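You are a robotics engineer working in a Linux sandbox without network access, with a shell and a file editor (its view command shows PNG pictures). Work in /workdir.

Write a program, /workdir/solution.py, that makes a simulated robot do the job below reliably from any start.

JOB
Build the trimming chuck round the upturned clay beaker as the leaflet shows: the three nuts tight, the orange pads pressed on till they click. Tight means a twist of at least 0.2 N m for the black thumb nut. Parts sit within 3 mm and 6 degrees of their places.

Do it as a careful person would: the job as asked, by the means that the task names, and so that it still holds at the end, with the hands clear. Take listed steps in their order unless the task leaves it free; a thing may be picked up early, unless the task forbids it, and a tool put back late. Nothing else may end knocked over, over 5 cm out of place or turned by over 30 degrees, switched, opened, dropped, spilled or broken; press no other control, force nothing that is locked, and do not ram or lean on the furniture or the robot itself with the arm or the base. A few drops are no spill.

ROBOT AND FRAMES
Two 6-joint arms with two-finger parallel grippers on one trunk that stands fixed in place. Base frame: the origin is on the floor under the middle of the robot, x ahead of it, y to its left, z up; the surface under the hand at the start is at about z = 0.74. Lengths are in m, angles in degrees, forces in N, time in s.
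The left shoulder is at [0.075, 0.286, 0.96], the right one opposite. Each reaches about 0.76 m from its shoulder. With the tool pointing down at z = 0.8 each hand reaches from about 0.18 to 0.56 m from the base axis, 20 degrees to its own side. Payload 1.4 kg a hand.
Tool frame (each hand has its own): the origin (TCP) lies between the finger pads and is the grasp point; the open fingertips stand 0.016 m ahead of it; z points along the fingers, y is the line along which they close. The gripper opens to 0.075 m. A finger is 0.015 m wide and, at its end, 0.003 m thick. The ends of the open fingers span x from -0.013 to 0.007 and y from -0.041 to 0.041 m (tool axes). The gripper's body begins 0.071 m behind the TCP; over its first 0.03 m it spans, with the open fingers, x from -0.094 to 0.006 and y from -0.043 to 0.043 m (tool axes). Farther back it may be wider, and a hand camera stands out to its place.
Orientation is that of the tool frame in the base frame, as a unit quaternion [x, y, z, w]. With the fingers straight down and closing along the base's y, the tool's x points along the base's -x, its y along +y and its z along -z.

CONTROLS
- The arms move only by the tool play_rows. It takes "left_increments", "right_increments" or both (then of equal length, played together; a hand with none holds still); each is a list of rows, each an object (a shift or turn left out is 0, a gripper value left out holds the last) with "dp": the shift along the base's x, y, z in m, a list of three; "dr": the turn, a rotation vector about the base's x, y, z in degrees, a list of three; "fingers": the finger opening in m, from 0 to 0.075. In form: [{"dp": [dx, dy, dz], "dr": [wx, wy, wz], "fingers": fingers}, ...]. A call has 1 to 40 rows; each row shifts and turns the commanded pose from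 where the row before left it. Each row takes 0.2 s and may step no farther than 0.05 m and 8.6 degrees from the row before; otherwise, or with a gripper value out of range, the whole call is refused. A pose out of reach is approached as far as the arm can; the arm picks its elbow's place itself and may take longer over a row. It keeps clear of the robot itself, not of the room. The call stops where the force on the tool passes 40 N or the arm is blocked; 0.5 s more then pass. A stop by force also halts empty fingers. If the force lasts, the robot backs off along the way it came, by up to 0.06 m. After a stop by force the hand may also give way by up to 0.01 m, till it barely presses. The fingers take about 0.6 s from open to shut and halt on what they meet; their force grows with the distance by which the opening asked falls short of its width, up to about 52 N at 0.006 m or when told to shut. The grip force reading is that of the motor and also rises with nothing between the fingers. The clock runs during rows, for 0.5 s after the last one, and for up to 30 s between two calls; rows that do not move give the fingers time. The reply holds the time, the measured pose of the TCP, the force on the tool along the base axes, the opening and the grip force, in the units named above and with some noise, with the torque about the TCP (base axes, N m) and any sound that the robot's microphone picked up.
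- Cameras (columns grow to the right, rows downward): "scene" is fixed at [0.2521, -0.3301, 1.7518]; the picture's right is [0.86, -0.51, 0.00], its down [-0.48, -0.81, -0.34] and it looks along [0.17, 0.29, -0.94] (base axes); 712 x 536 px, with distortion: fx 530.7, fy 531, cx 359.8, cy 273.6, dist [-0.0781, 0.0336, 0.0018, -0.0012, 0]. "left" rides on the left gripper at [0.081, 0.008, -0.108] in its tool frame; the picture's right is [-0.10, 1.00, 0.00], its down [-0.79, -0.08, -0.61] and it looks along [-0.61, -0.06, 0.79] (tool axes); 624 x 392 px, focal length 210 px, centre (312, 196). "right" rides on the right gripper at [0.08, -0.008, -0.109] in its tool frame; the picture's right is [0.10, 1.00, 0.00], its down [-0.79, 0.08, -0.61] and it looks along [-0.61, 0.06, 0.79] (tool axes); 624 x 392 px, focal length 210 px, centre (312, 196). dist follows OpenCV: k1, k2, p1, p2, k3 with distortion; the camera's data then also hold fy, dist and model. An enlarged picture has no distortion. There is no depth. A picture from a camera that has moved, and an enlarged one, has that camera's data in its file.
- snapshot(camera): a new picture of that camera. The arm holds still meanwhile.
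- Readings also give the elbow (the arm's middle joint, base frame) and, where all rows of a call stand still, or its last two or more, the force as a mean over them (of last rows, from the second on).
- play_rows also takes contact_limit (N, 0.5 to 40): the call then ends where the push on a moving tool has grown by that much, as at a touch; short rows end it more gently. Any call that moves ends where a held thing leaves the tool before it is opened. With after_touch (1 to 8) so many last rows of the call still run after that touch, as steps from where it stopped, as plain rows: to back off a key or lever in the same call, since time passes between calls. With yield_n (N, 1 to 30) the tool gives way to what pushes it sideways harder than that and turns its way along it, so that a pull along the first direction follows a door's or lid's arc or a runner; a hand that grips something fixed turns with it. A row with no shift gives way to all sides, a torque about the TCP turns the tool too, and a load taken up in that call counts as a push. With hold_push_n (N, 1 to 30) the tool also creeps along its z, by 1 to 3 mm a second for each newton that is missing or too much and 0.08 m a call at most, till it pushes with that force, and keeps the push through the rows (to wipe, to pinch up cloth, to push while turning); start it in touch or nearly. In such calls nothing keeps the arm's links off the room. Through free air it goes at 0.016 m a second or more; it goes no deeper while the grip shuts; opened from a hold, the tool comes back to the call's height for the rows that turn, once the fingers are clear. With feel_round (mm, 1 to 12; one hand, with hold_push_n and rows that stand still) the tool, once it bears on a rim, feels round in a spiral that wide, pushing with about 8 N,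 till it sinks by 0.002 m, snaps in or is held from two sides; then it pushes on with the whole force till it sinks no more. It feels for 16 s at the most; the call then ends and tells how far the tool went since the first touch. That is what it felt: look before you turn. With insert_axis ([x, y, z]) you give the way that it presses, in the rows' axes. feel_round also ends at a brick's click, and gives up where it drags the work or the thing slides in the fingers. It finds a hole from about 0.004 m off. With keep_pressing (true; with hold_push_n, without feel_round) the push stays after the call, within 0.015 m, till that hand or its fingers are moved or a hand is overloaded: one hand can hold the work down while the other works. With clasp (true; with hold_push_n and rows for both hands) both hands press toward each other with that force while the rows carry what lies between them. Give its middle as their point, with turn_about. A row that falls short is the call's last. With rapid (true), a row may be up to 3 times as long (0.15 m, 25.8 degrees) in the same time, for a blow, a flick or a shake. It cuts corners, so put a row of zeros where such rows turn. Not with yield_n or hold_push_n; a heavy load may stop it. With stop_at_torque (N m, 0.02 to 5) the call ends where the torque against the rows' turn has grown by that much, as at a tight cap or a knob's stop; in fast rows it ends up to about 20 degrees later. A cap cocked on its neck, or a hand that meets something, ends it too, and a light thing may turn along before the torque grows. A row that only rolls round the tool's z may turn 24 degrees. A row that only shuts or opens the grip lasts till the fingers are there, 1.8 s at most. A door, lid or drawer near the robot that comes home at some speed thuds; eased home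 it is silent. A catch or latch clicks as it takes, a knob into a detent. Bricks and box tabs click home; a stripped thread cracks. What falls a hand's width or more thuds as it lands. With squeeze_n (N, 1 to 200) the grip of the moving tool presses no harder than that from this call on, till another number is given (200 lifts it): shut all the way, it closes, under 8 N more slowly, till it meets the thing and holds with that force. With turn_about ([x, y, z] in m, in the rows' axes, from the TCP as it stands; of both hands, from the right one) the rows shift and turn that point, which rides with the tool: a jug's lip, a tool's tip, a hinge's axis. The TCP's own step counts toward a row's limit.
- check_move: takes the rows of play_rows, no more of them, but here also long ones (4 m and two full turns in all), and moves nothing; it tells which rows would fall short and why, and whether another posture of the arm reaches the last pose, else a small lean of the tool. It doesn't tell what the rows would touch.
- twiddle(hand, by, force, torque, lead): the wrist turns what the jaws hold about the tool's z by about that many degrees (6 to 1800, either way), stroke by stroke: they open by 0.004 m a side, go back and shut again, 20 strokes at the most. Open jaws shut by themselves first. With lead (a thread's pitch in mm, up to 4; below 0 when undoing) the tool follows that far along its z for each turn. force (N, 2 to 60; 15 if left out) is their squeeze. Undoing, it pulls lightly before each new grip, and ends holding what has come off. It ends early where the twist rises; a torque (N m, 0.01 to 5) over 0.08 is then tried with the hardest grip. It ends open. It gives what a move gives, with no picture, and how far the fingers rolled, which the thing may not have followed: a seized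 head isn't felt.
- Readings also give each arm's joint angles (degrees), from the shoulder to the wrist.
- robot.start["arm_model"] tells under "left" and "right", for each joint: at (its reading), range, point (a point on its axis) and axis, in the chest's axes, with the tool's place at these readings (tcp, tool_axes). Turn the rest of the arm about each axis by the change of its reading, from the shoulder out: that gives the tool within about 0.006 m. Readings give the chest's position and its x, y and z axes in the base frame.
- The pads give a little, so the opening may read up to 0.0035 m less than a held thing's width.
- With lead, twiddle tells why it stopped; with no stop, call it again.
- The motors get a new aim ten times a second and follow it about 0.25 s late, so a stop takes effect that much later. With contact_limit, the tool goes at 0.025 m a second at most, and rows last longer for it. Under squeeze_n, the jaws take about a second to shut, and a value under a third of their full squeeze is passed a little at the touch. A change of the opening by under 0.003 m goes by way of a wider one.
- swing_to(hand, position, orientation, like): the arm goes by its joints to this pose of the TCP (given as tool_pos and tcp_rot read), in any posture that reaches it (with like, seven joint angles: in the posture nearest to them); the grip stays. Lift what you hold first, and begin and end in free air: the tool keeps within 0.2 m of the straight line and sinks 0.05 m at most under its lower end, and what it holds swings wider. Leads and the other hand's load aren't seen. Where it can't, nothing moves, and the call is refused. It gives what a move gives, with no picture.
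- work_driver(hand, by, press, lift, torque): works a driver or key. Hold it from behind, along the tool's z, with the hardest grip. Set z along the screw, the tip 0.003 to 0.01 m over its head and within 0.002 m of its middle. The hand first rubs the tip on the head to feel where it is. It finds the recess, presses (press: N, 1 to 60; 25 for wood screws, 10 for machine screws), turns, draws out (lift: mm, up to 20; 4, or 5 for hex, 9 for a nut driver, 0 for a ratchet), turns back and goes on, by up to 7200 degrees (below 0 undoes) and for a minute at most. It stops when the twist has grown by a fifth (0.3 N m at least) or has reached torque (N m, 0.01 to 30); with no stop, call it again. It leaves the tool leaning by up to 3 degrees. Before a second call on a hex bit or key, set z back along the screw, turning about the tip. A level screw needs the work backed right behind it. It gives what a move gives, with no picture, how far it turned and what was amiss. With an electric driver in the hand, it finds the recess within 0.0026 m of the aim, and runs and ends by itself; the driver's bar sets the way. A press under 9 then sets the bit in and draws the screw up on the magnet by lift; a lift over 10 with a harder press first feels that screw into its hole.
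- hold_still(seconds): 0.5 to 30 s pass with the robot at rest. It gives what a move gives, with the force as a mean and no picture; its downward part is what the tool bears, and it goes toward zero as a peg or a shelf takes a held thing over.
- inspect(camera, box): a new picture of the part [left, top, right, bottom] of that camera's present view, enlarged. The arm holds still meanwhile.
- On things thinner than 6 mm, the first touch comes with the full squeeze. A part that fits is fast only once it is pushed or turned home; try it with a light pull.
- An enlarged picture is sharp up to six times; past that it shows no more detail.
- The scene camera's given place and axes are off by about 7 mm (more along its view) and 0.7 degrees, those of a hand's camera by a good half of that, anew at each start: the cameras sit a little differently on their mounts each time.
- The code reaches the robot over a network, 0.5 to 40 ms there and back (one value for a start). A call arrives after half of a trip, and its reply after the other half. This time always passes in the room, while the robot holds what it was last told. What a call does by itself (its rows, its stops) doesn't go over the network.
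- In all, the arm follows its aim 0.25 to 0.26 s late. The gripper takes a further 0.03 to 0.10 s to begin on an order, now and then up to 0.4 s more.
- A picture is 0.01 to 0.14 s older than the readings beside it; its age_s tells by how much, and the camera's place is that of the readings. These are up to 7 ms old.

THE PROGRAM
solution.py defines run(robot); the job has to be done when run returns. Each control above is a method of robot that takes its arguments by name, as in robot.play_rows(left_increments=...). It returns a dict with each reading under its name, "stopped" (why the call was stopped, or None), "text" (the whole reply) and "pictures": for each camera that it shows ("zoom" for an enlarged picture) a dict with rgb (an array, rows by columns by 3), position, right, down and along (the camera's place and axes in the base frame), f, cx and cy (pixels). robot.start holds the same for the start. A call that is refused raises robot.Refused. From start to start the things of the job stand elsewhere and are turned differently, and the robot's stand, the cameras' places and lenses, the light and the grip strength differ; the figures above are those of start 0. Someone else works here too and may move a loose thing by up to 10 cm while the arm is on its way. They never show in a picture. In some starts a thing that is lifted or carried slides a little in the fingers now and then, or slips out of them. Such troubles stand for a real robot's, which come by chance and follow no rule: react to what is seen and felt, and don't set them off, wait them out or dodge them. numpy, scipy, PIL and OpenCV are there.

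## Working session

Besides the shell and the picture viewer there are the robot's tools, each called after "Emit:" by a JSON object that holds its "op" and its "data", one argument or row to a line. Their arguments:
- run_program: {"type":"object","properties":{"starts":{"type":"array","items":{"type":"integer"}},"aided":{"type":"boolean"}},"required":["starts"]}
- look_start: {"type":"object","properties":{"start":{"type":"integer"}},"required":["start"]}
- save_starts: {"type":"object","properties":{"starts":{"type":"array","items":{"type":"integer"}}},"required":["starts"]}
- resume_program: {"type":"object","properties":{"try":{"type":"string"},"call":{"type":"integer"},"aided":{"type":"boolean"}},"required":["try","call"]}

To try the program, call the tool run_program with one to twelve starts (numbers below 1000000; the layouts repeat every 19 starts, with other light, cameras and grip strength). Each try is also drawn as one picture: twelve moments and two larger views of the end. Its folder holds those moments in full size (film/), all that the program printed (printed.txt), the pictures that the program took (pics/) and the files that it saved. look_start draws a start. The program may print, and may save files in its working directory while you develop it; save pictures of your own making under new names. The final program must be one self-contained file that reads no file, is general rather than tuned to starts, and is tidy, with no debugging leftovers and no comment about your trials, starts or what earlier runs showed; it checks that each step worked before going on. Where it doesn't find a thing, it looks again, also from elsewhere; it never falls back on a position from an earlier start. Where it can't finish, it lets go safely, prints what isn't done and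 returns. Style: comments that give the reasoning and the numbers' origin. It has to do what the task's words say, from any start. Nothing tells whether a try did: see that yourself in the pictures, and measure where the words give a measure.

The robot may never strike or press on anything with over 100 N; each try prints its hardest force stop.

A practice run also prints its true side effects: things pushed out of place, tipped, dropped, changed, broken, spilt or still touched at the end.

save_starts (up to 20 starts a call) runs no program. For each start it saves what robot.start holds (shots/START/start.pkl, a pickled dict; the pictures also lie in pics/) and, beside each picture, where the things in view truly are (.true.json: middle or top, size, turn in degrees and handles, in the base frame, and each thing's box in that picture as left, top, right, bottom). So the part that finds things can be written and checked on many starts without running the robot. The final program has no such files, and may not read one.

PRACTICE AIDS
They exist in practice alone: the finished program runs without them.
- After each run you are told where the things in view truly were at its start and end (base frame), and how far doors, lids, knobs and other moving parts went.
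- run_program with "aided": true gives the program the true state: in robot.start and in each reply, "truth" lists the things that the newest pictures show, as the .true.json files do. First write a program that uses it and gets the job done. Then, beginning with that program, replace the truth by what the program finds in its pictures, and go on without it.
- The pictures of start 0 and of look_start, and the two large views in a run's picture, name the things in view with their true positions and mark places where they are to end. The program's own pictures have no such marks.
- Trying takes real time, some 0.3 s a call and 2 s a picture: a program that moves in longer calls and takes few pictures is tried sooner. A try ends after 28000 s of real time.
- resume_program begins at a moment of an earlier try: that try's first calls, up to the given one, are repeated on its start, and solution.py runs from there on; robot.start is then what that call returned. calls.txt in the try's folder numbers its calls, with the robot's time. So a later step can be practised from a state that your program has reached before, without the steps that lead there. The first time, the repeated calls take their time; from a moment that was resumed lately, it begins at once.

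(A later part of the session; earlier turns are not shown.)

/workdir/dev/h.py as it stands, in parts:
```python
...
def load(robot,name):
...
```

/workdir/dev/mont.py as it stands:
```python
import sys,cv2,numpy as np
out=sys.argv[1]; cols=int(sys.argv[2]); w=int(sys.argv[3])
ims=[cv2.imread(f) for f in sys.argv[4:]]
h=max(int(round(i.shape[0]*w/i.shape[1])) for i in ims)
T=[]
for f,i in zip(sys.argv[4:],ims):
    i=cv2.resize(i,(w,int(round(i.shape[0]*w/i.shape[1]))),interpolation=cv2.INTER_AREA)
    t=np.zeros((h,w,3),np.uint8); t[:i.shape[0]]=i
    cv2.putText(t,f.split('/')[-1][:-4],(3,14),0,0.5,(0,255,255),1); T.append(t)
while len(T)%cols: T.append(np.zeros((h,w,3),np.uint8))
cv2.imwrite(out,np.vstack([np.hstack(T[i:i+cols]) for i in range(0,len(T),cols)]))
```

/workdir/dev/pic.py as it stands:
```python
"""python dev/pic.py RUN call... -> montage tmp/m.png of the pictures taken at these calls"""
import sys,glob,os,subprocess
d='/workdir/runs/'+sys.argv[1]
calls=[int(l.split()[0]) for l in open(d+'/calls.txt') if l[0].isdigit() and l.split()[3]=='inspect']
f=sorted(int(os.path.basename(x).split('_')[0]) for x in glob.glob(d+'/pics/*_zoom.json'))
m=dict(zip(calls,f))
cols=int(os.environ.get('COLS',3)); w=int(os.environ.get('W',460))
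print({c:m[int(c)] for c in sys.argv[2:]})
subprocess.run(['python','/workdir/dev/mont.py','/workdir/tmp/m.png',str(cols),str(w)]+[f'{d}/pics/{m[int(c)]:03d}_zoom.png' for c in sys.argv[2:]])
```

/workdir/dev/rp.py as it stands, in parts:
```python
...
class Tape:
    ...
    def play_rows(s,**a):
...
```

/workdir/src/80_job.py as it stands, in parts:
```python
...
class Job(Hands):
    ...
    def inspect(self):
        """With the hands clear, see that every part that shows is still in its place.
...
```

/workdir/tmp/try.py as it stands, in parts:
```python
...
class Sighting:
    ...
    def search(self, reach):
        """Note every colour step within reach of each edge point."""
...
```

```bash
cd /workdir && cat src/60_eyes.py; cat src/40_arm.py | sed -n 1,400p | grep -n -i "click" 
```

```text
# ---------------------------------------------------------------- looking

STANDING = doubt((4, 4, 0.2), (0.1, 0.1, 4))        # a loose part as the scene camera places it
TUMBLED = doubt(4, 8)                               # one that rests askew on other things
AFLOAT = doubt((30, 30, 15), (0.7, 0.7, 4))         # the plate, before any camera is tied to it
FRESH_GRIP = doubt(2, 3)
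FOUND = 0.4     # share of a part's visible edges that a picture must bear out
GONE = 0.25     # and the share that bare table or a shadow may feign
RESTLESS = doubt(0.2, 0.3)      # what a held part may do between two looks
LOST = Arm.UNKNOWN / 4          # what is in doubt again once a hand has turned up out of place
JOLTS = np.arange(-30, 31, 10) * MM     # a fit finds its own way over some 5 mm

Fit = collections.namedtuple("Fit", "share lost seen tools scene poses")


class Eyes:
    """The three cameras, and joint fits of the hands and the parts to their pictures."""

    def __init__(self, robot, arms, things):
        self.robot, self.arms, self.things = robot, arms, things
        self.lenses = {name: robot.start["pictures"][name] for name in ("scene", "left", "right")}
        # The stated error of the scene camera, which is larger along its view.
        self.scene = Picture(self.lenses["scene"]).given
        self.scene_spread = doubt((8, 8, 14), 0.8)
        self.laid_out = []  # the scene camera's views of the table before anything was touched
        self.mirages = []   # parts that were not to be had where they had been seen

    def trust(self, thing):
        """How much a sighting counts, given how often one like it has come to nothing."""
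        return 0.75 ** sum(other.kind == thing.kind and norm(other.middle - thing.middle) < 12 * MM
                           and other.pose[:3, 2] @ thing.pose[:3, 2] > 0.96 for other in self.mirages)

    def camera(self, arm):
        return self.scene if arm is None else arm.pose @ arm.mount

    def view_past(self, arm, pose, places):
        """How far (m) the scene camera's line of sight to each place passes by an arm at a pose."""
        eye = self.scene[:3, 3]
        return norm(np.cross(beads(arm, [pose])[0] - eye, unit(places - eye)[..., None, :])).min(-1) - 0.055

    def in_view(self, places, margin):
        """Whether no arm comes between the scene camera and each place, give or take a margin."""
        return np.min([self.view_past(arm, arm.pose, places) for arm in self.arms], 0) > margin

    def enlarge(self, name, box, scale=1):
        data = self.robot.inspect(camera=name, box=[int(round(v)) for v in box])["pictures"]["zoom"]
        rgb = cv2.resize(data["rgb"], None, fx=scale, fy=scale)
        return Picture({**data, "rgb": rgb, **{key: data[key] * scale for key in ("f", "cx", "cy")}})

    def shoot(self, arm, centre, radius):
        """A picture, by a hand's camera or else the scene's, of a ball that big round centre."""
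        name = arm.side if arm else "scene"
        lens = self.lenses[name]
        size = np.array(lens["rgb"].shape[1::-1])
        local = carry(inverse(self.camera(arm)), centre)
        local[2] = max(local[2], 0.02)
        flat = local[:2] / local[2]
        k1, k2 = lens.get("dist", (0, 0))[:2]
        middle = flat * (1 + k1 * (flat @ flat) + k2 * (flat @ flat) ** 2) * lens["f"]
        # Enlarging past six times shows no more.
        half = size / 2 * np.clip(2 * radius / local[2] * lens["f"] / size[1], 1 / 6, 1)
        middle = np.clip(middle + [lens["cx"], lens["cy"]], half, size - half)
        picture = self.enlarge(name, [*(middle - half), *(middle + half)])
        picture.arm = arm
        if arm:
            arm.note(picture.given @ inverse(arm.given_mount))
        return picture

    def calibrate(self, arm):
        """Find where the camera truly sits on its hand, from the outline of the open fingers."""
        arm.set_fingers(WIDE_OPEN)
        picture = self.enlarge(arm.side, [225, 140, 399, 250])
        arm.mount = arm.given_mount = inverse(arm.reading) @ picture.given
        fits = []
        # At a wrong scale only one finger matches, so distances up to five times the stated error are tried.
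        for depth in np.arange(-24, 25, 4) * MM:
            camera = Unknown(arm.given_mount, doubt(4, 0.2))
            camera.local = shifted(camera.guess, camera.guess[:3, 2] * depth)
            fits.append(Sighting(picture, camera, finger_outline(), Unknown(np.eye(4))))
            align(fits[-1:])
            adjust(fits[-1:], (8, 5, 3, 1.5, 1))
        best = max(fits, key=lambda fit: fit.share)
        arm.mount = best.camera.local
        return best.share > 0.8

    def blockers(self, picture, poses, tools):
        """What may hide things in a picture, each as (owner, solids, pose, margin)."""
        found = [(thing, thing.shape.solids, unknown, 0.3 * MM) for thing, unknown in poses.items()]
        for arm in self.arms:
            if arm is picture.arm:
                found.append((arm, arm.solids()[:9], tools[arm], 1 * MM))
            else:
                found.append((arm, arm.solids(), tools[arm], 2.5 * MM))
                joints = arm.linkage.limb(arm.pose)
                links = [Convex(np.concatenate([corners(*[(-0.045, 0.045)] * 3) + end for end in ends]))
                         for ends in zip(joints, joints[1:])]
                found.append((arm, links, Unknown(np.eye(4)), 0.0))
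        return found

    def sightings(self, picture, camera, poses, tools, shown):
        """A sighting of each of the shown things that lies within the picture."""
        eye = camera.pose[:3, 3]

        def cone(solids, unknown):
            points = carry(unknown.pose, [solid.middle for solid in solids])
            middle = points.mean(0)
            reach = (norm(points - middle) + [solid.reach for solid in solids]).max() + 0.02
            return unit(middle - eye), np.arcsin(min(reach / norm(middle - eye), 1))

        def overlap(a, b):
            return np.arccos(np.clip(a[0] @ b[0], -1, 1)) < a[1] + b[1]

        middle, corner = unit(picture.rays(camera.pose, [picture.size / 2, (0, 0)]))
        view = middle, 1.3 * np.arccos(middle @ corner)
        blockers = [(b, cone(b[1], b[2])) for b in self.blockers(picture, poses, tools)]
        found = {}
        for thing in shown:
            own = cone(thing.shape.solids, poses[thing])
            if overlap(own, view):
                near = [b for b, other in blockers
                        if b[0] is not thing and (b[0] in self.arms or overlap(own, other))]
                found[thing] = Sighting(picture, camera, thing.shape, poses[thing],
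                                        lambda near=near: [(s, u.pose, g) for _, s, u, g in near])
        return found

    def fit(self, pictures, wanted, lost=None, jolt=0.0):
        """Fit the hands and the things to pictures; a lost hand sets out a jolt along its view."""
        tools = {arm: Unknown(arm.pose, arm.spread) for arm in self.arms}
        if lost:
            effect = lost.effect(lost.reading)
            tools[lost] = Unknown(lost.pose, lost.spread + effect @ LOST @ effect.T)
            tools[lost].local = shifted(lost.pose, self.camera(lost)[:3, 2] * jolt)
        scene = Unknown(self.scene, self.scene_spread)
        poses = {thing: Unknown(thing.pose, thing.spread) for thing in self.things}
        for arm in self.arms:
            if arm.held:
                poses[arm.held] = Unknown(arm.grip, arm.grip_spread + RESTLESS, tools[arm])
        shown = [*wanted, *(t for t in self.things if t not in wanted and t.fitted)]
        cameras = {arm: Unknown(arm.mount, None, tools[arm]) for arm in self.arms} | {None: scene}
        seen = [self.sightings(p, cameras[p.arm], poses, tools, shown) for p in pictures]
        every = [sighting for group in seen for sighting in group.values()]
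        if every:
            align([s for group in seen for thing, s in group.items() if thing in wanted] or every)
            adjust(every)
        share = sum(s.matched for s in every) / max(sum(s.count for s in every), 1)
        return Fit(share - 0.02 * bool(lost), lost, seen, tools, scene, {t: poses[t] for t in shown})

    def study(self, pictures, wanted, learn=True, thorough=False):
        """Fit the hands and the things to pictures just taken.

        Returns the share of each wanted thing's visible edges that was found (None if too
        few are visible). Only what was found is learnt from. Seen from a wrong distance, half
        of the edges can still be made to fit, so a thorough study tries other distances, too.
        """
        fits = [self.fit(pictures, wanted)]
        fits += [self.fit(pictures, wanted, picture.arm, jolt) for picture in pictures
                 for jolt in JOLTS if thorough and picture.arm]
        _, lost, seen, tools, scene, poses = max(fits, key=by_score)
        if lost: print("!! lost", lost.side, round(fits[0].share, 3), round(max(f.share for f in fits) + 0.02, 3), np.round(gap(tools[lost].local, lost.pose)[:3] / MM, 1))  # DEV
        shares = {}
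        for thing in poses:
            own = [group[thing] for group in seen if thing in group]
            count = sum(s.count for s in own)
            shares[thing] = sum(s.matched for s in own) / count if count >= 12 else None
        self.last = seen, shares  # DEV
        if not learn or any(shares[thing] is not None and shares[thing] < FOUND for thing in wanted):
            return {thing: shares[thing] for thing in wanted}
        if lost:
            lost.covariance += LOST
        for arm in self.arms:
            if tools[arm].spread is not tools[arm].doubt:
                arm.learn(tools[arm])
        self.scene, self.scene_spread = scene.local, scene.spread + doubt(0.1, 0.01)
        for thing, unknown in poses.items():
            if unknown.doubt is not None and (shares[thing] or 0) >= FOUND:
                thing.pose = unknown.pose
                holder = next((arm for arm in self.arms if arm.held is thing), None)
                if holder:
                    holder.grip, holder.grip_spread = unknown.local, unknown.spread
                else:
                    # Half of the old doubt is kept, as one look shares its errors with the next.
                    thing.spread = (unknown.spread + thing.spread) / 2
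        return {thing: shares[thing] for thing in wanted}
106:        self.heard_click = self.calibrated = False
209:            self.heard_click |= bool(re.search("heard.*(snap|click)", reply["text"]))
```

```bash
cd /workdir; python - <<'E'
import json,glob
f=sorted(glob.glob('shots/100/pics/*.true.json'))[0]
print(json.dumps(json.load(open(f)))[:900])
E
grep -h "tight at" runs/04[5-8]*/log.txt | awk '{print $NF}' | tr -d ']' | sort -n | awk '{a[NR]=$1} END {print NR, a[1], a[int(NR*.1)], a[int(NR/2)], a[int(NR*.9)], a[NR]}'; cat dev/stub_full.py
```

```text
{"time_s": 0.0, "things": [{"name": "chuck plate", "centre": [0.513, -0.115, 0.77], "size": [0.224, 0.224, 0.06], "yaw": -90.0, "tilt": 0, "foot_top_z": [0.74, 0.8], "box": [10, 200, 141, 282]}, {"name": "centre pin", "centre": [0.475, -0.383, 0.763], "size": [0.012, 0.012, 0.046], "yaw": -161.0, "tilt": 0, "foot_top_z": [0.74, 0.786]}, {"name": "centring cone", "centre": [0.54, -0.285, 0.752], "size": [0.059, 0.059, 0.024], "yaw": -119.0, "tilt": 0, "foot_top_z": [0.74, 0.764], "box": [12, 240, 43, 261]}, {"name": "leather-hard beaker", "centre": [0.594, -0.396, 0.792], "size": [0.071, 0.071, 0.105], "yaw": 177.0, "tilt": 0, "foot_top_z": [0.74, 0.845], "box": [0, 255, 31, 291]}, {"name": "trimming spinner", "centre": [0.324, -0.135, 0.749], "size": [0.042, 0.042, 0.019], "yaw": -52.0, "tilt": 0, "foot_top_z": [0.74, 0.759], "box": [0, 150, 21, 172]}, {"name": "chuck slider", "centre": 
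24 -1.3 -0.5 0.3 0.9 1.2
import sys; sys.path.insert(0,'/workdir/dev')
from h2 import *
def run(robot):
    whole(start(robot))
```

```bash
cd /workdir && awk '$2>560 && $2<1130' runs/053_start312/calls.txt | awk 'BEGIN{p=0} {d=$2-p; p=$2; if($4=="inspect") printf "i "; else printf "%s:%.1f ", $1, d} END {print ""}' | fold -w 220
```

```text
367:560.3 i 369:1.0 370:1.2 371:1.7 i 373:4.6 374:8.2 375:4.1 i i i i 380:1.6 i i 383:1.2 i i 386:1.6 387:1.4 388:1.3 389:1.4 390:1.3 i i 393:1.2 394:1.1 395:1.6 i i 398:8.2 399:4.2 i 401:1.9 i 403:1.4 i 405:1.1 406:5.3 
i 408:1.2 409:5.2 410:1.1 411:5.4 412:1.1 413:5.2 414:1.6 415:5.3 416:1.2 417:5.1 418:1.8 419:5.4 i 421:1.7 422:5.1 423:1.2 424:5.3 425:1.2 426:5.3 427:1.4 428:5.3 429:1.2 430:5.1 431:1.0 432:5.4 i 434:1.2 435:5.2 436:1.
8 437:5.3 438:1.2 439:5.1 440:1.6 441:5.4 442:1.1 443:5.2 444:0.9 445:5.5 i 447:1.3 448:5.1 449:1.6 450:5.3 451:1.2 452:5.2 453:1.5 454:5.4 455:1.1 456:5.2 457:1.1 458:5.4 i 460:1.3 461:8.1 462:1.1 463:1.0 464:1.5 465:1.
8 i i i i i i 472:4.6 i 474:1.8 i 476:1.4 i 478:1.2 479:1.8 i 481:4.3 482:4.6 i i i i 487:1.4 i i 490:1.6 491:1.4 492:1.3 493:1.4 494:1.3 i i 497:1.3 498:1.5 499:1.6 i i 502:4.2 i 504:1.6 i 506:1.4 i 508:1.0 509:5.7 i 51
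1:1.3 512:5.2 513:1.5 514:5.4 515:1.1 516:5.2 517:1.5 518:5.4 519:1.1 520:5.2 521:1.5 522:5.4 i 524:1.2 525:5.2 526:1.1 527:5.4 528:1.1 529:5.2 530:1.2 531:5.3 532:1.2 533:5.1 534:1.2 535:5.3 i 537:1.2 538:5.2 539:1.1 54
0:5.4 541:1.2 542:5.1 543:1.2 544:5.3 545:1.2 546:5.1 547:1.4 548:5.4 i 550:1.3 551:2.3 552:1.1 553:1.2 554:1.1 555:1.1 556:1.1 557:1.8 i i i 561:4.2 i 563:1.6 i 565:1.6 i 567:1.2 568:1.7 i 570:4.9 571:1.9 i i i i 576:1.
7 i i 579:1.3 i i 582:1.7 583:1.4 584:1.3 585:1.4 586:1.3 587:1.4 588:1.3 i i 591:1.3 592:1.5 593:1.8 i i i i 598:3.7 i 600:1.6 i 602:1.8 i 604:1.0 605:1.2 606:1.7 i 608:4.1 i i i i 613:1.5 i i 616:1.8 617:1.3 618:1.3 61
9:1.4 620:1.3 621:1.4 622:1.3 623:1.4 624:1.3 625:1.4 626:1.3 627:1.4 i i 630:1.3 631:1.5 632:1.8 i i i 636:4.1 i 638:1.6 i 640:2.0 i 642:1.8 643:1.7 i 645:7.3 i i i i 650:1.5 i i 653:1.3 i i 656:1.3 i i 659:1.7 660:1.4 
661:1.3 662:1.3 663:1.4 664:1.3 665:1.4 666:1.4 667:1.3 668:1.3 669:1.4 670:1.3 i i 673:1.4 674:1.3 i i 677:1.3 678:1.4 i i 681:1.4 682:1.3 i i 685:1.3 686:1.4 i i 689:1.4 690:1.2 691:2.3 i i 694:5.5 i 696:1.7 i 698:1.4 
i 700:1.0 701:1.1 
```

```bash
cd /workdir && python - <<'E'
import glob,re
for f in sorted(glob.glob('runs/0[34]*/log.txt')):
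    out=[];span=None
    for l in open(f):
        m=re.search(r'strokes (\w+) (\d+) \[\s*(-?\d+)\.\s+(-?\d+)\.\]',l)
        if m: span=int(m[3])-int(m[4]); n=0; a0=int(m[3]); h0=None; tw=[]
        m=re.search(r'twist (-?\d+) (-?[\d.]+)',l)
        if m: tw.append((int(m[1]),float(m[2])))
        m=re.search(r'stroke (\d+) (-?[\d.]+) (\w+)',l)
        if m and span:
            if h0 is None: h0=float(m[2])
            if m[3]=='True': out.append(f"{(int(m[1])*span+a0-tw[-1][0])/360:.1f}t/h{h0}/s{span}")
    if out: print(f[5:-8],*out)
E
COLS=4 W=380 python dev/pic.py 053_start312 466 467 495 496 500 501 510 523 536 549 558 559
```

```text
032_start25 6.2t/h6.0/s80 6.2t/h6.9/s125 6.2t/h6.7/s170
032_start27 6.1t/h6.3/s135 6.1t/h6.6/s170 6.2t/h6.5/s170
032_start31 6.2t/h6.3/s65 6.1t/h6.8/s135 6.1t/h7.1/s170
032_start32 6.2t/h6.2/s85 6.1t/h7.2/s150 6.2t/h6.7/s170
037_start45 6.2t/h6.4/s130 6.1t/h7.2/s170 6.2t/h6.8/s170
037_start46 6.2t/h6.2/s140 6.2t/h6.5/s170 6.2t/h6.6/s170
037_start48 6.2t/h6.4/s170 6.2t/h6.8/s170 6.1t/h6.9/s170
037_start51 6.2t/h6.0/s85 6.1t/h7.3/s150 6.2t/h6.1/s170
037_start53 6.2t/h6.5/s130 6.1t/h7.1/s170 6.1t/h6.7/s170
037_start56 6.2t/h6.3/s85 6.1t/h6.7/s160 6.1t/h6.4/s170
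048_start105 6.1t/h6.9/s170 6.1t/h6.8/s170 6.1t/h6.3/s170
048_start135 6.3t/h6.3/s75 6.1t/h7.3/s150 6.2t/h6.7/s170
048_start166 6.2t/h6.6/s105 6.6t/h6.8/s170 6.1t/h6.7/s170
048_start168 6.1t/h7.2/s120 6.2t/h6.6/s115 6.1t/h6.2/s170
048_start175 6.2t/h6.3/s170 6.1t/h6.4/s170 6.2t/h7.2/s170
048_start41 6.3t/h6.0/s65 6.2t/h6.8/s135 6.1t/h6.5/s170
048_start50 6.2t/h6.4/s60 6.2t/h7.1/s135 6.2t/h6.8/s170
048_start56 6.2t/h6.4/s85 6.2t/h6.7/s160 6.2t/h6.5/s170
{'466': 515, '467': 516, '495': 545, '496': 546, '500': 550, '501': 551, '510': 561, '523': 574, '536': 588, '549': 602, '558': 611, '559': 612}
```

View /workdir/tmp/m.png

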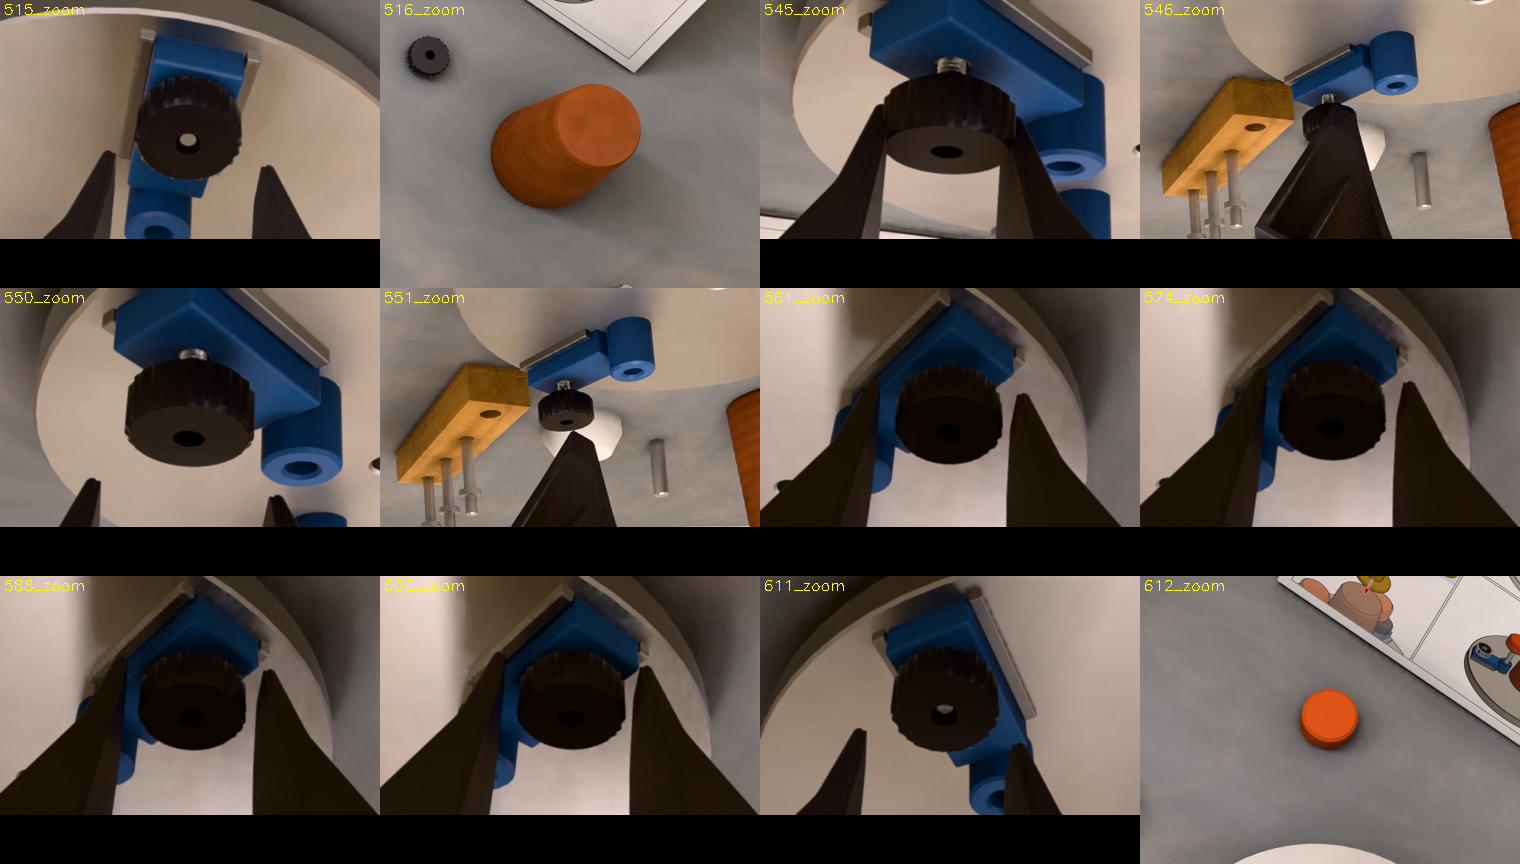

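```bash
cd /workdir && cat > solution.py <<'E'
import numpy as np
def show(tag, r):
    print(tag, {k: v for k, v in r.items() if k.startswith("right_") and "joint" not in k}, r.get("stopped"))
def run(robot):
    r = robot.start
    print(r["text"][:1500])
    show("start", r)
    r = robot.hold_still(seconds=0.5); show("still", r)
    for cam in ("left", "right", "scene"):
        p = robot.snapshot(camera=cam)
    for t in p.get("truth", {}).get("things", []) if isinstance(p.get("truth"), dict) else p.get("truth", []):
        if "nut" in t["name"] or "rod" in t["name"]: print(t)
    robot.inspect(camera="left", box=[222, 130, 402, 250])
    robot.inspect(camera="right", box=[222, 130, 402, 250])
    r = robot.play_rows(right_increments=[{"fingers": 0.036}, {}, {}, {}]); show("open", r)
    robot.inspect(camera="left", box=[222, 130, 402, 250])
    robot.inspect(camera="right", box=[222, 130, 402, 250])
E
```

```text
(no output)
```

Emit:
{"op": "resume_program", "data": {
  "try": "053_start312",
  "call": 554,
  "aided": true
}}

```text
start 312: the program ran to its end; ended at 972 s after 9 calls; force stops 0; side effects: none; picture: runs/054_start312/film.png
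truly, at the start (base frame, m): chuck plate middle [0.497, -0.137, 0.77], turned -90.0 degrees; centre pin middle [0.592, -0.422, 0.763], turned 131.0 degrees; centring cone middle [0.518, -0.391, 0.752], turned 170.0 degrees; leather-hard beaker middle [0.651, -0.34, 0.792], turned -47.0 degrees; trimming spinner middle [0.314, -0.297, 0.749], turned 130.0 degrees; chuck slider middle [0.714, 0.113, 0.751], turned -122.0 degrees; chuck rod middle [0.425, -0.359, 0.781], turned -101.0 degrees; chuck slider middle [0.324, -0.072, 0.751], turned 36.0 degrees; chuck rod middle [0.417, -0.403, 0.781], turned -101.0 degrees; chuck slider middle [0.431, 0.108, 0.751], turned -21.0 degrees; chuck rod middle [0.408, -0.446, 0.781], turned -101.0 degrees; black thumb nut middle [0.66, -0.239, 0.747], turned -14.0 degrees; chuck pad middle [0.528, 0.061, 0.749], turned -79.0 degrees; black thumb nut middle [0.501, 0.222, 0.747], turned 84.0 degrees; chuck pad middle [0.573, 0.143, 0.749], turned 116.0 degrees; black thumb nut middle [0.294, 0.083, 0.747], turned 144.0 degrees
truly, at the end (base frame, m): chuck plate middle [0.497, -0.137, 0.77], turned -91.0 degrees; centre pin middle [0.592, -0.422, 0.763], turned 131.0 degrees; centring cone middle [0.518, -0.391, 0.752], turned 170.0 degrees; leather-hard beaker middle [0.651, -0.34, 0.792], turned -47.0 degrees; trimming spinner middle [0.314, -0.297, 0.749], turned 130.0 degrees; chuck slider middle [0.46, -0.199, 0.787], turned -121.0 degrees; chuck rod middle [0.425, -0.359, 0.781], turned -101.0 degrees; chuck slider middle [0.57, -0.138, 0.787], turned -1.0 degrees; chuck rod middle [0.417, -0.403, 0.781], turned -101.0 degrees; chuck slider middle [0.461, -0.075, 0.787], turned 119.0 degrees; chuck rod middle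 [0.408, -0.446, 0.781], turned -101.0 degrees; black thumb nut middle [0.45, -0.216, 0.796], turned -168.0 degrees; chuck pad middle [0.528, 0.061, 0.749], turned -79.0 degrees; black thumb nut middle [0.452, -0.057, 0.795], turned 34.0 degrees; chuck pad middle [0.573, 0.143, 0.749], turned 116.0 degrees; black thumb nut middle [0.589, -0.139, 0.795], turned 57.0 degrees
]
left_gripper_width: 0.0748
left_grasp_force: 0.0
left_joint angles: [36.7, 10.4, 0.0, 113.9, 13.9, 65.4, -27.9]
left_elbow: [0.1139, 0.2599, 1.22]
right_tool_pos: [0.4493, -0.2174, 0.8056]
right_tcp_rot: [-0.238, 0.966, 0.012, 0.102]
right_ft_force: [-3.2, 2.0, -8.3]
right_mean force: [-1.47, 2.4, -7.8]
right_ft_torque: [-0.68, -0.51, 0.48]
right_gripper_width: 0.0258
right_grasp_force: 60.1
right_joint angles: [12.9, 35.3, 0.0, 98.4, 34.7, 88.4, -14.7]
right_elbow: [0.228, -0.261, 1.176]
right joints allow a turn about the tool's z of: [130.0, -110.0]
chest position: [-0.0, -0.0, 0.9599]
chest axes: [[1.0, 0.0, -0.0001], [0.0, 1.0, 0.0], [0.0001, 0.0, 1.0]]
start {'right_tool_pos': [0.4493, -0.2174, 0.8056], 'right_tcp_rot': [-0.238, 0.966, 0.012, 0.102], 'right_ft_force': [-3.2, 2.0, -8.3], 'right_mean force': [-1.47, 2.4, -7.8], 'right_ft_torque': [-0.68, -0.51, 0.48], 'right_gripper_width': 0.0258, 'right_grasp_force': 60.1, 'right_elbow': [0.228, -0.261, 1.176]} None
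still {'right_tool_pos': [0.4493, -0.2174, 0.8057], 'right_tcp_rot': [-0.238, 0.966, 0.012, 0.102], 'right_ft_force': [-3.5, 1.5, -7.8], 'right_mean force': [-3.01, 2.55, -7.9], 'right_ft_torque': [-0.58, -0.51, 0.47], 'right_gripper_width': 0.0258, 'right_grasp_force': 59.9, 'right_elbow': [0.228, -0.261, 1.176]} None
{'name': 'chuck rod', 'centre': [0.425, -0.359, 0.781], 'size': [0.015, 0.015, 0.072], 'yaw': -101.0, 'tilt': 0, 'foot_top_z': [0.745, 0.817]}
{'name': 'chuck rod', 'centre': [0.417, -0.403, 0.781], 'size': [0.015, 0.015, 0.072], 'yaw': -101.0, 'tilt': 0, 'foot_top_z': [0.745, 0.817]}
{'name': 'chuck rod', 'centre': [0.408, -0.446, 0.781], 'size': [0.015, 0.015, 0.072], 'yaw': -101.0, 'tilt': 0, 'foot_top_z': [0.745, 0.817]}
{'name': 'black thumb nut', 'centre': [0.45, -0.216, 0.796], 'size': [0.027, 0.027, 0.014], 'yaw': -168.0, 'tilt': 0, 'foot_top_z': [0.789, 0.804]}
{'name': 'black thumb nut', 'centre': [0.452, -0.057, 0.795], 'size': [0.027, 0.027, 0.014], 'yaw': 34.0, 'tilt': 0, 'foot_top_z': [0.788, 0.802]}
{'name': 'black thumb nut', 'centre': [0.589, -0.139, 0.795], 'size': [0.027, 0.027, 0.014], 'yaw': 57.0, 'tilt': 0, 'foot_top_z': [0.788, 0.802]}
open {'right_tool_pos': [0.4464, -0.2178, 0.8065], 'right_tcp_rot': [-0.213, 0.972, 0.014, 0.095], 'right_ft_force': [1.6, 0.8, -3.0], 'right_mean force': [0.12, 0.96, -3.43], 'right_ft_torque': [0.01, -0.04, 0.05], 'right_gripper_width': 0.0357, 'right_grasp_force': 0.0, 'right_elbow': [0.2282, -0.262, 1.1749]} None
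```

```bash
cd /workdir && ls runs/054_start312/pics; python dev/mont.py tmp/m.png 2 700 $(ls runs/054_start312/pics/*zoom.png | tail -4); grep -n "GRIPS = " -A14 src/*.py; grep -n "def grip_pose" -A16 src/*.py; sed -n 95,260p src/40_arm.py
```

```text
610_left.json
610_left.png
611_right.json
611_right.png
612_scene.json
612_scene.png
613_zoom.json
613_zoom.png
614_zoom.json
614_zoom.png
616_zoom.json
616_zoom.png
617_zoom.json
617_zoom.png
src/30_parts.py:60:GRIPS = {
src/30_parts.py-61-    "slider": (21.2, 13.5, 200), "nut": (27.0, 3.5, 200), "pin": (12.0, 29.0, 200),
src/30_parts.py-62-    "cone": (59.2, 3.0, 200), "beaker": (58.0, 72.0, 40), "rod": (8.0, 60.5, 200),
src/30_parts.py-63-    "pad": (38.0, 4.0, 200), "spinner": (20.0, 9.0, 200),
src/30_parts.py-64-}
src/30_parts.py-65-# Close by the beaker the fingers need more room, so there these parts may also be held less
src/30_parts.py-66-# deeply: so many millimetres higher, and so many nearer to the fingertips.
src/30_parts.py-67-PLAIN = (0, 0)
src/30_parts.py:68:SHALLOW_GRIPS = {"rod": [(3, 0)], "pad": [(6.5, 0), (6.5, 4), (6.5, 7)]}
src/30_parts.py-69-# A part that drops may come to rest rolled over by one of these angles (degrees). The first is
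src/30_parts.py-70-# how it lies on the open table, the rod on its collar; the rod may also lean on something.
src/30_parts.py-71-TOPPLED = {"slider": (90, -90), "nut": (90,), "pin": (90,), "beaker": (95,), "pad": (90,),
src/30_parts.py-72-           "rod": (86.3, 40, 62, 115)}
src/30_parts.py-73-# To get it out of a corner, a slender part that lies may be held nearer to its foot.
src/30_parts.py:74:LOW_GRIPS = {"pin": [(-12, 0), (-24, 0)], "rod": [(-30, 0), (-42, 0), (-56, 0)]}
src/30_parts.py-75-# Let go of at this slant (degrees), half of what would tip it over, a stout part drops on its foot.
src/30_parts.py-76-SLANTS = {"slider": 28, "nut": 28, "pad": 30, "beaker": 15}
src/30_parts.py-77-WIDE_OPEN = 0.075
src/30_parts.py-78-RELEASE = 4 * MM    # how far each finger stands off a part that has been let go
src/30_parts.py-79-PAD_MIDDLE = np.array([-1.5, 0, 7]) * MM    # tool frame: the middle of the fingers' narrow ends
src/30_parts.py-80-FINGER_ENDS = np.array([[6.5, 0, 16], [-5, 0, 16]]) * MM
src/30_parts.py-81-# A finger's sections from its tip back: tool z, far edge's x, thickness.
src/30_parts.py-82-FINGER = [(16, -5, 2.6), (-13, -27, 7.7), (-46, -58, 21), (-59, -94, 25), (-73, -94, 25)]
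src/30_parts.py-83-
src/30_parts.py-84-
src/30_parts.py-85-def finger_outline():
src/30_parts.py-86-    """The edges of the open fingers that the hand's own camera sees against the room."""
src/30_parts.py-87-    shape = Shape()
src/30_parts.py-88-    inner = [(-5, 0, 14), (-8.7, 0, 10), (-16.1, 0, 2), (-21.6, 0, -6), (-26.3, 0, -14)]
src/30_parts.py:183:def grip_pose(kind, pose, azimuth, pitch, depth=PLAIN):
src/30_parts.py-184-    """The tool pose that holds an upright part, plainly with its axis through the middle of the pads."""
src/30_parts.py-185-    axes = tool_axes(azimuth, pitch)
src/30_parts.py-186-    position = pose[:3, 3] - axes @ PAD_MIDDLE - depth[1] * MM * rot(UP * azimuth)[:, 0]
src/30_parts.py-187-    position[2] = pose[2, 3] + (GRIPS[kind][1] + depth[0]) * MM - (FINGER_ENDS @ axes[2]).min()
src/30_parts.py-188-    return frame(position, axes)
src/30_parts.py-189-
src/30_parts.py-190-
src/30_parts.py-191-def fallen_grip(kind, pose, azimuth, pitch, depth):
src/30_parts.py-192-    """The same for a part that lies or leans, with the fingers in line with it.
src/30_parts.py-193-
src/30_parts.py-194-    They come as near to its foot as they would if it stood, and 7 mm past its axis where the
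src/30_parts.py-195-    table allows.
src/30_parts.py-196-    """
src/30_parts.py-197-    axis = pose[:3, 2]
src/30_parts.py-198-    ahead = np.arctan2(axis[1], axis[0])
src/30_parts.py-199-    axes = tool_axes(ahead + np.pi * (np.cos(azimuth - ahead) < 0), pitch)
    def __init__(self, robot, side):
        self.robot, self.side, self.outward = robot, side, 1 if side == "left" else -1
        start = robot.start
        self.linkage = Linkage(start["arm_model"][side], np.array(start["chest position"]))
        self.error, self.covariance = np.zeros(21), self.UNKNOWN.copy()
        self.angles = None
        self.take(start)
        self.command = self.reading
        self.given_mount = inverse(self.reading) @ Picture(start["pictures"][side]).given
        self.mount = self.given_mount
        self.held = self.grip = self.grip_spread = None
        self.heard_click = self.calibrated = False

    def take(self, reply):
        side = self.side
        self.opening = reply[side + "_gripper_width"]
        self.force = np.array(reply[side + "_ft_force"])  # DEV
        self.torque = np.array(reply[side + "_ft_torque"])
        self.note(frame(reply[side + "_tool_pos"],
                        Rotation.from_quat(reply[side + "_tcp_rot"]).as_matrix()))

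    def note(self, reading):
        """Take in a new reading; the more the joints moved, the less the old rest says."""
        angles = self.linkage.solve(reading)[0]
        if self.angles is not None:
            kept = np.r_[np.ones(15), np.full(6, np.exp(-norm(angles - self.angles) / (25 * DEG)))]
            self.error *= kept
            self.covariance *= np.outer(kept, kept)
            self.covariance[15:, 15:] += self.REST * (1 - kept[-1] ** 2)
        self.reading, self.angles = reading, angles

    def effect(self, reading):
        """How each entry of the error nudges the tool at that reading (or those readings)."""
        angles, points, axes, _ = self.linkage.solve(reading)
        tip = reading[..., None, :3, 3]
        joints = np.concatenate([np.cross(axes, tip - points), axes], -1)
        whole = np.eye(6) + np.zeros_like(joints)
        whole[..., 3:, :3] = np.cross(np.eye(3), tip - points[..., 1:2, :])
        weight = (points[..., 4:5, :] + tip) / 2
        levers = (np.cross(UP, weight - points[..., 1:4, :]) * axes[..., 1:2, :]).sum(-1)
        kept = np.exp(-norm(angles - self.angles) / (25 * DEG))[..., None, None]
        rows = [whole, joints, joints[..., 1:4, :] * levers[..., None], kept * np.eye(6)]
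        return np.concatenate(rows, -2).swapaxes(-1, -2)

    @property
    def pose(self):
        return nudged(self.reading, self.effect(self.reading) @ self.error)

    @property
    def spread(self):
        effect = self.effect(self.reading)
        return effect @ self.covariance @ effect.T

    def learn(self, tool):
        """Fold a fit of the tool's pose, begun from pose and spread, into the filter."""
        gain = self.covariance @ self.effect(self.reading).T @ np.linalg.inv(tool.doubt)
        self.error += gain @ gap(tool.local, tool.guess)
        self.covariance -= gain @ (tool.doubt - tool.spread) @ gain.T
        self.covariance[15:, 15:] += doubt(0.1, 0.03)   # readings are steady to 0.1 mm

    def as_read(self, pose):
        """The reading at which the tool will truly be at that pose."""
        reading = pose
        for _ in range(2):
            reading = nudged(pose, -self.effect(reading) @ self.error)
        return reading

    def roughly_as_read(self, poses):
        """The same for many poses at once, good enough to judge their reach."""
        poses = np.array(poses)
        step = self.effect(poses) @ self.error
        turn = Rotation.from_rotvec(-step[..., 3:].reshape(-1, 3)).as_matrix()
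        poses[..., :3, 3] -= step[..., :3]
        poses[..., :3, :3] = turn.reshape(*poses.shape[:-2], 3, 3) @ poses[..., :3, :3]
        return poses

    def room(self, poses):
        return self.linkage.room(self.roughly_as_read(poses))

    def solids(self, opening=None):
        return hand_solids(round((self.opening if opening is None else opening) / MM), self.side)

    def skin(self, opening=None):
        opening = self.opening if opening is None else opening
        return hand_skin(2 * round(opening / MM / 2), self.side)

    def bearing(self, place):
        """Direction and distance of a place from the arm's base."""
        way = np.asarray(place)[..., :2] - self.linkage.base[:2]
        return np.arctan2(way[..., 1], way[..., 0]), norm(way)

    def steps(self, start, end):
        """The way from one command to the next, halved until each step is fit for a row.

        The straighter the arm, the faster its elbow swings for a given gain in reach, and the hand
        can then take seconds to settle, unseen by the readings. So the last of the reach is used
        up gently: at 10 mm to spare the elbow opens by under a degree a row.
        """
        step = gap(end, start)
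        before, after = 0.16 / np.maximum(self.linkage.solve(np.array([start, end]))[3], 5 * MM)
        if max(norm(step[:3]) / 0.049, norm(step[3:]) / (8.5 * DEG), after - before) <= 1:
            return [step]
        middle = nudged(start, step / 2)
        return self.steps(start, middle) + self.steps(middle, end)

    def play(self, commands, fingers=None, **options):
        """Send command poses (as read), one a row; whether the arm went through them all."""
        grip = {} if fingers is None else {"fingers": float(np.clip(fingers, 0, WIDE_OPEN))}
        rows = [{"dp": step[:3].tolist(), "dr": (step[3:] / DEG).tolist(), **grip}
                for ends in zip([self.command, *commands], commands) for step in self.steps(*ends)]
        for first in range(0, len(rows), 40):
            reply = self.robot.play_rows(**{self.side + "_increments": rows[first:first + 40]},
                                         **options)
            self.take(reply)
            self.heard_click |= bool(re.search("heard.*(snap|click)", reply["text"]))
            for l in reply["text"].split("\n"):  # DEV
                if l and not l.startswith(("left_", "right_", "chest", "time_s", "truth")) and "joints allow" not in l and "snap" not in l and "torque" not in l and "stops so far" not in l: print("!! note", l[:200])  # DEV
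            if reply["stopped"] or "out of reach" in reply["text"]:
                # The controller has dropped the rest and goes on from where the tool got to.
                self.command = self.reading
                return False
        self.command = commands[-1]
        return True

    def reach_for(self, poses, fingers=None, **options):
        """Go through true poses; a last row of rest lets the arm catch up."""
        commands = [self.as_read(pose) for pose in poses]
        return self.play(commands + commands[-1:], fingers, **options)

    def follow(self, poses, fingers=None):
        """The same through free air, where the reading also tells what is truly commanded.

        Part of the lag is friction, which turns with the motion, so only a share is believed;
        least in height, where the lag has to tell a touch.
        """
        if not self.reach_for(poses, fingers):
            raise Trouble(f"the {self.side} arm was stopped on its way")
        self.command = nudged(self.command, self.lag * [0.4, 0.4, 0.15, 0.4, 0.4, 0.4])

    def glide(self, pose, step=6 * MM, fingers=None):
        """A short straight move."""
        self.follow(between(self.pose, pose, step), fingers)

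    @property
    def lag(self):
        return gap(self.reading, self.command)

    def set_fingers(self, opening, **options):
        self.play([self.command] * 2, opening, **options)


def between(start, end, step, turn=6 * DEG):
    """Poses along the straight way, the end included."""
    way = gap(end, start)
    count = int(max(norm(way[:3]) / step, norm(way[3:]) / turn)) + 1
    return [nudged(start, way * (i + 1) / count) for i in range(count)]
```

View /workdir/tmp/m.png

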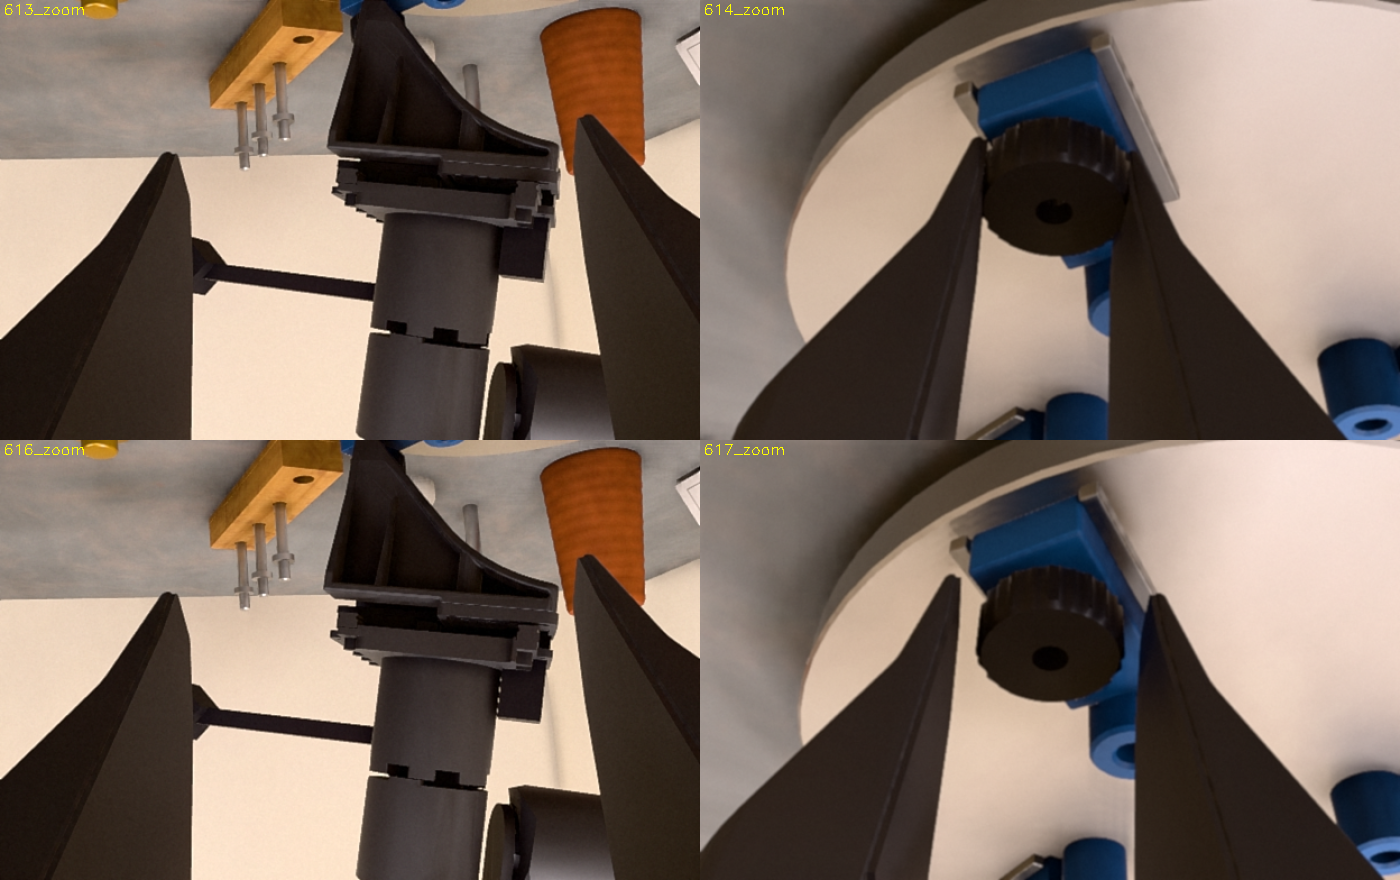

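```bash
cd /workdir && cat > solution.py <<'E'
import numpy as np
from scipy.spatial.transform import Rotation as R
def show(tag, r):
    print(tag, r["right_tool_pos"], r["right_ft_force"], r["right_ft_torque"], r["right_gripper_width"], r.get("stopped"))
def nut(robot):
    p = robot.snapshot(camera="right")
    T = p["truth"]; T = T["things"] if isinstance(T, dict) else T
    print([(t["centre"], t["yaw"], t["foot_top_z"]) for t in T if "nut" in t["name"] and t["centre"][1] < -0.2])
def run(robot):
    def turn(deg, n):
        about = R.from_quat(r["right_tcp_rot"]).apply([-0.0015, 0, 0.007]).tolist()
        return robot.play_rows(right_increments=[{"dr": [0, 0, deg]}] * n + [{}], turn_about=about)
    r = robot.play_rows(right_increments=[{"fingers": 0.036}, {}, {}, {}]); show("open", r)
    r = turn(6, 6); show("back", r)
    r = robot.play_rows(right_increments=[{"fingers": 0.0}, {}, {}, {}]); show("shut, same height", r)
    nut(robot)
    for i in range(6):
        r = turn(-4, 2); show("turn", r)
        if r["right_ft_torque"][2] > 0.45: break
    nut(robot)
    r = robot.play_rows(right_increments=[{"fingers": 0.036}, {}, {}, {}]); show("open", r)
    r = robot.play_rows(right_increments=[{"dp": [0, 0, 0.002]}] * 2 + [{}]); show("up", r)
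    r = turn(6, 6); show("back", r)
    r = robot.play_rows(right_increments=[{"fingers": 0.0}, {}, {}, {}]); show("shut, higher", r)
    for i in range(10):
        r = turn(-4, 2); show("turn", r)
        if r["right_ft_torque"][2] > 0.45: break
    nut(robot)
E
```

```text
(no output)
```

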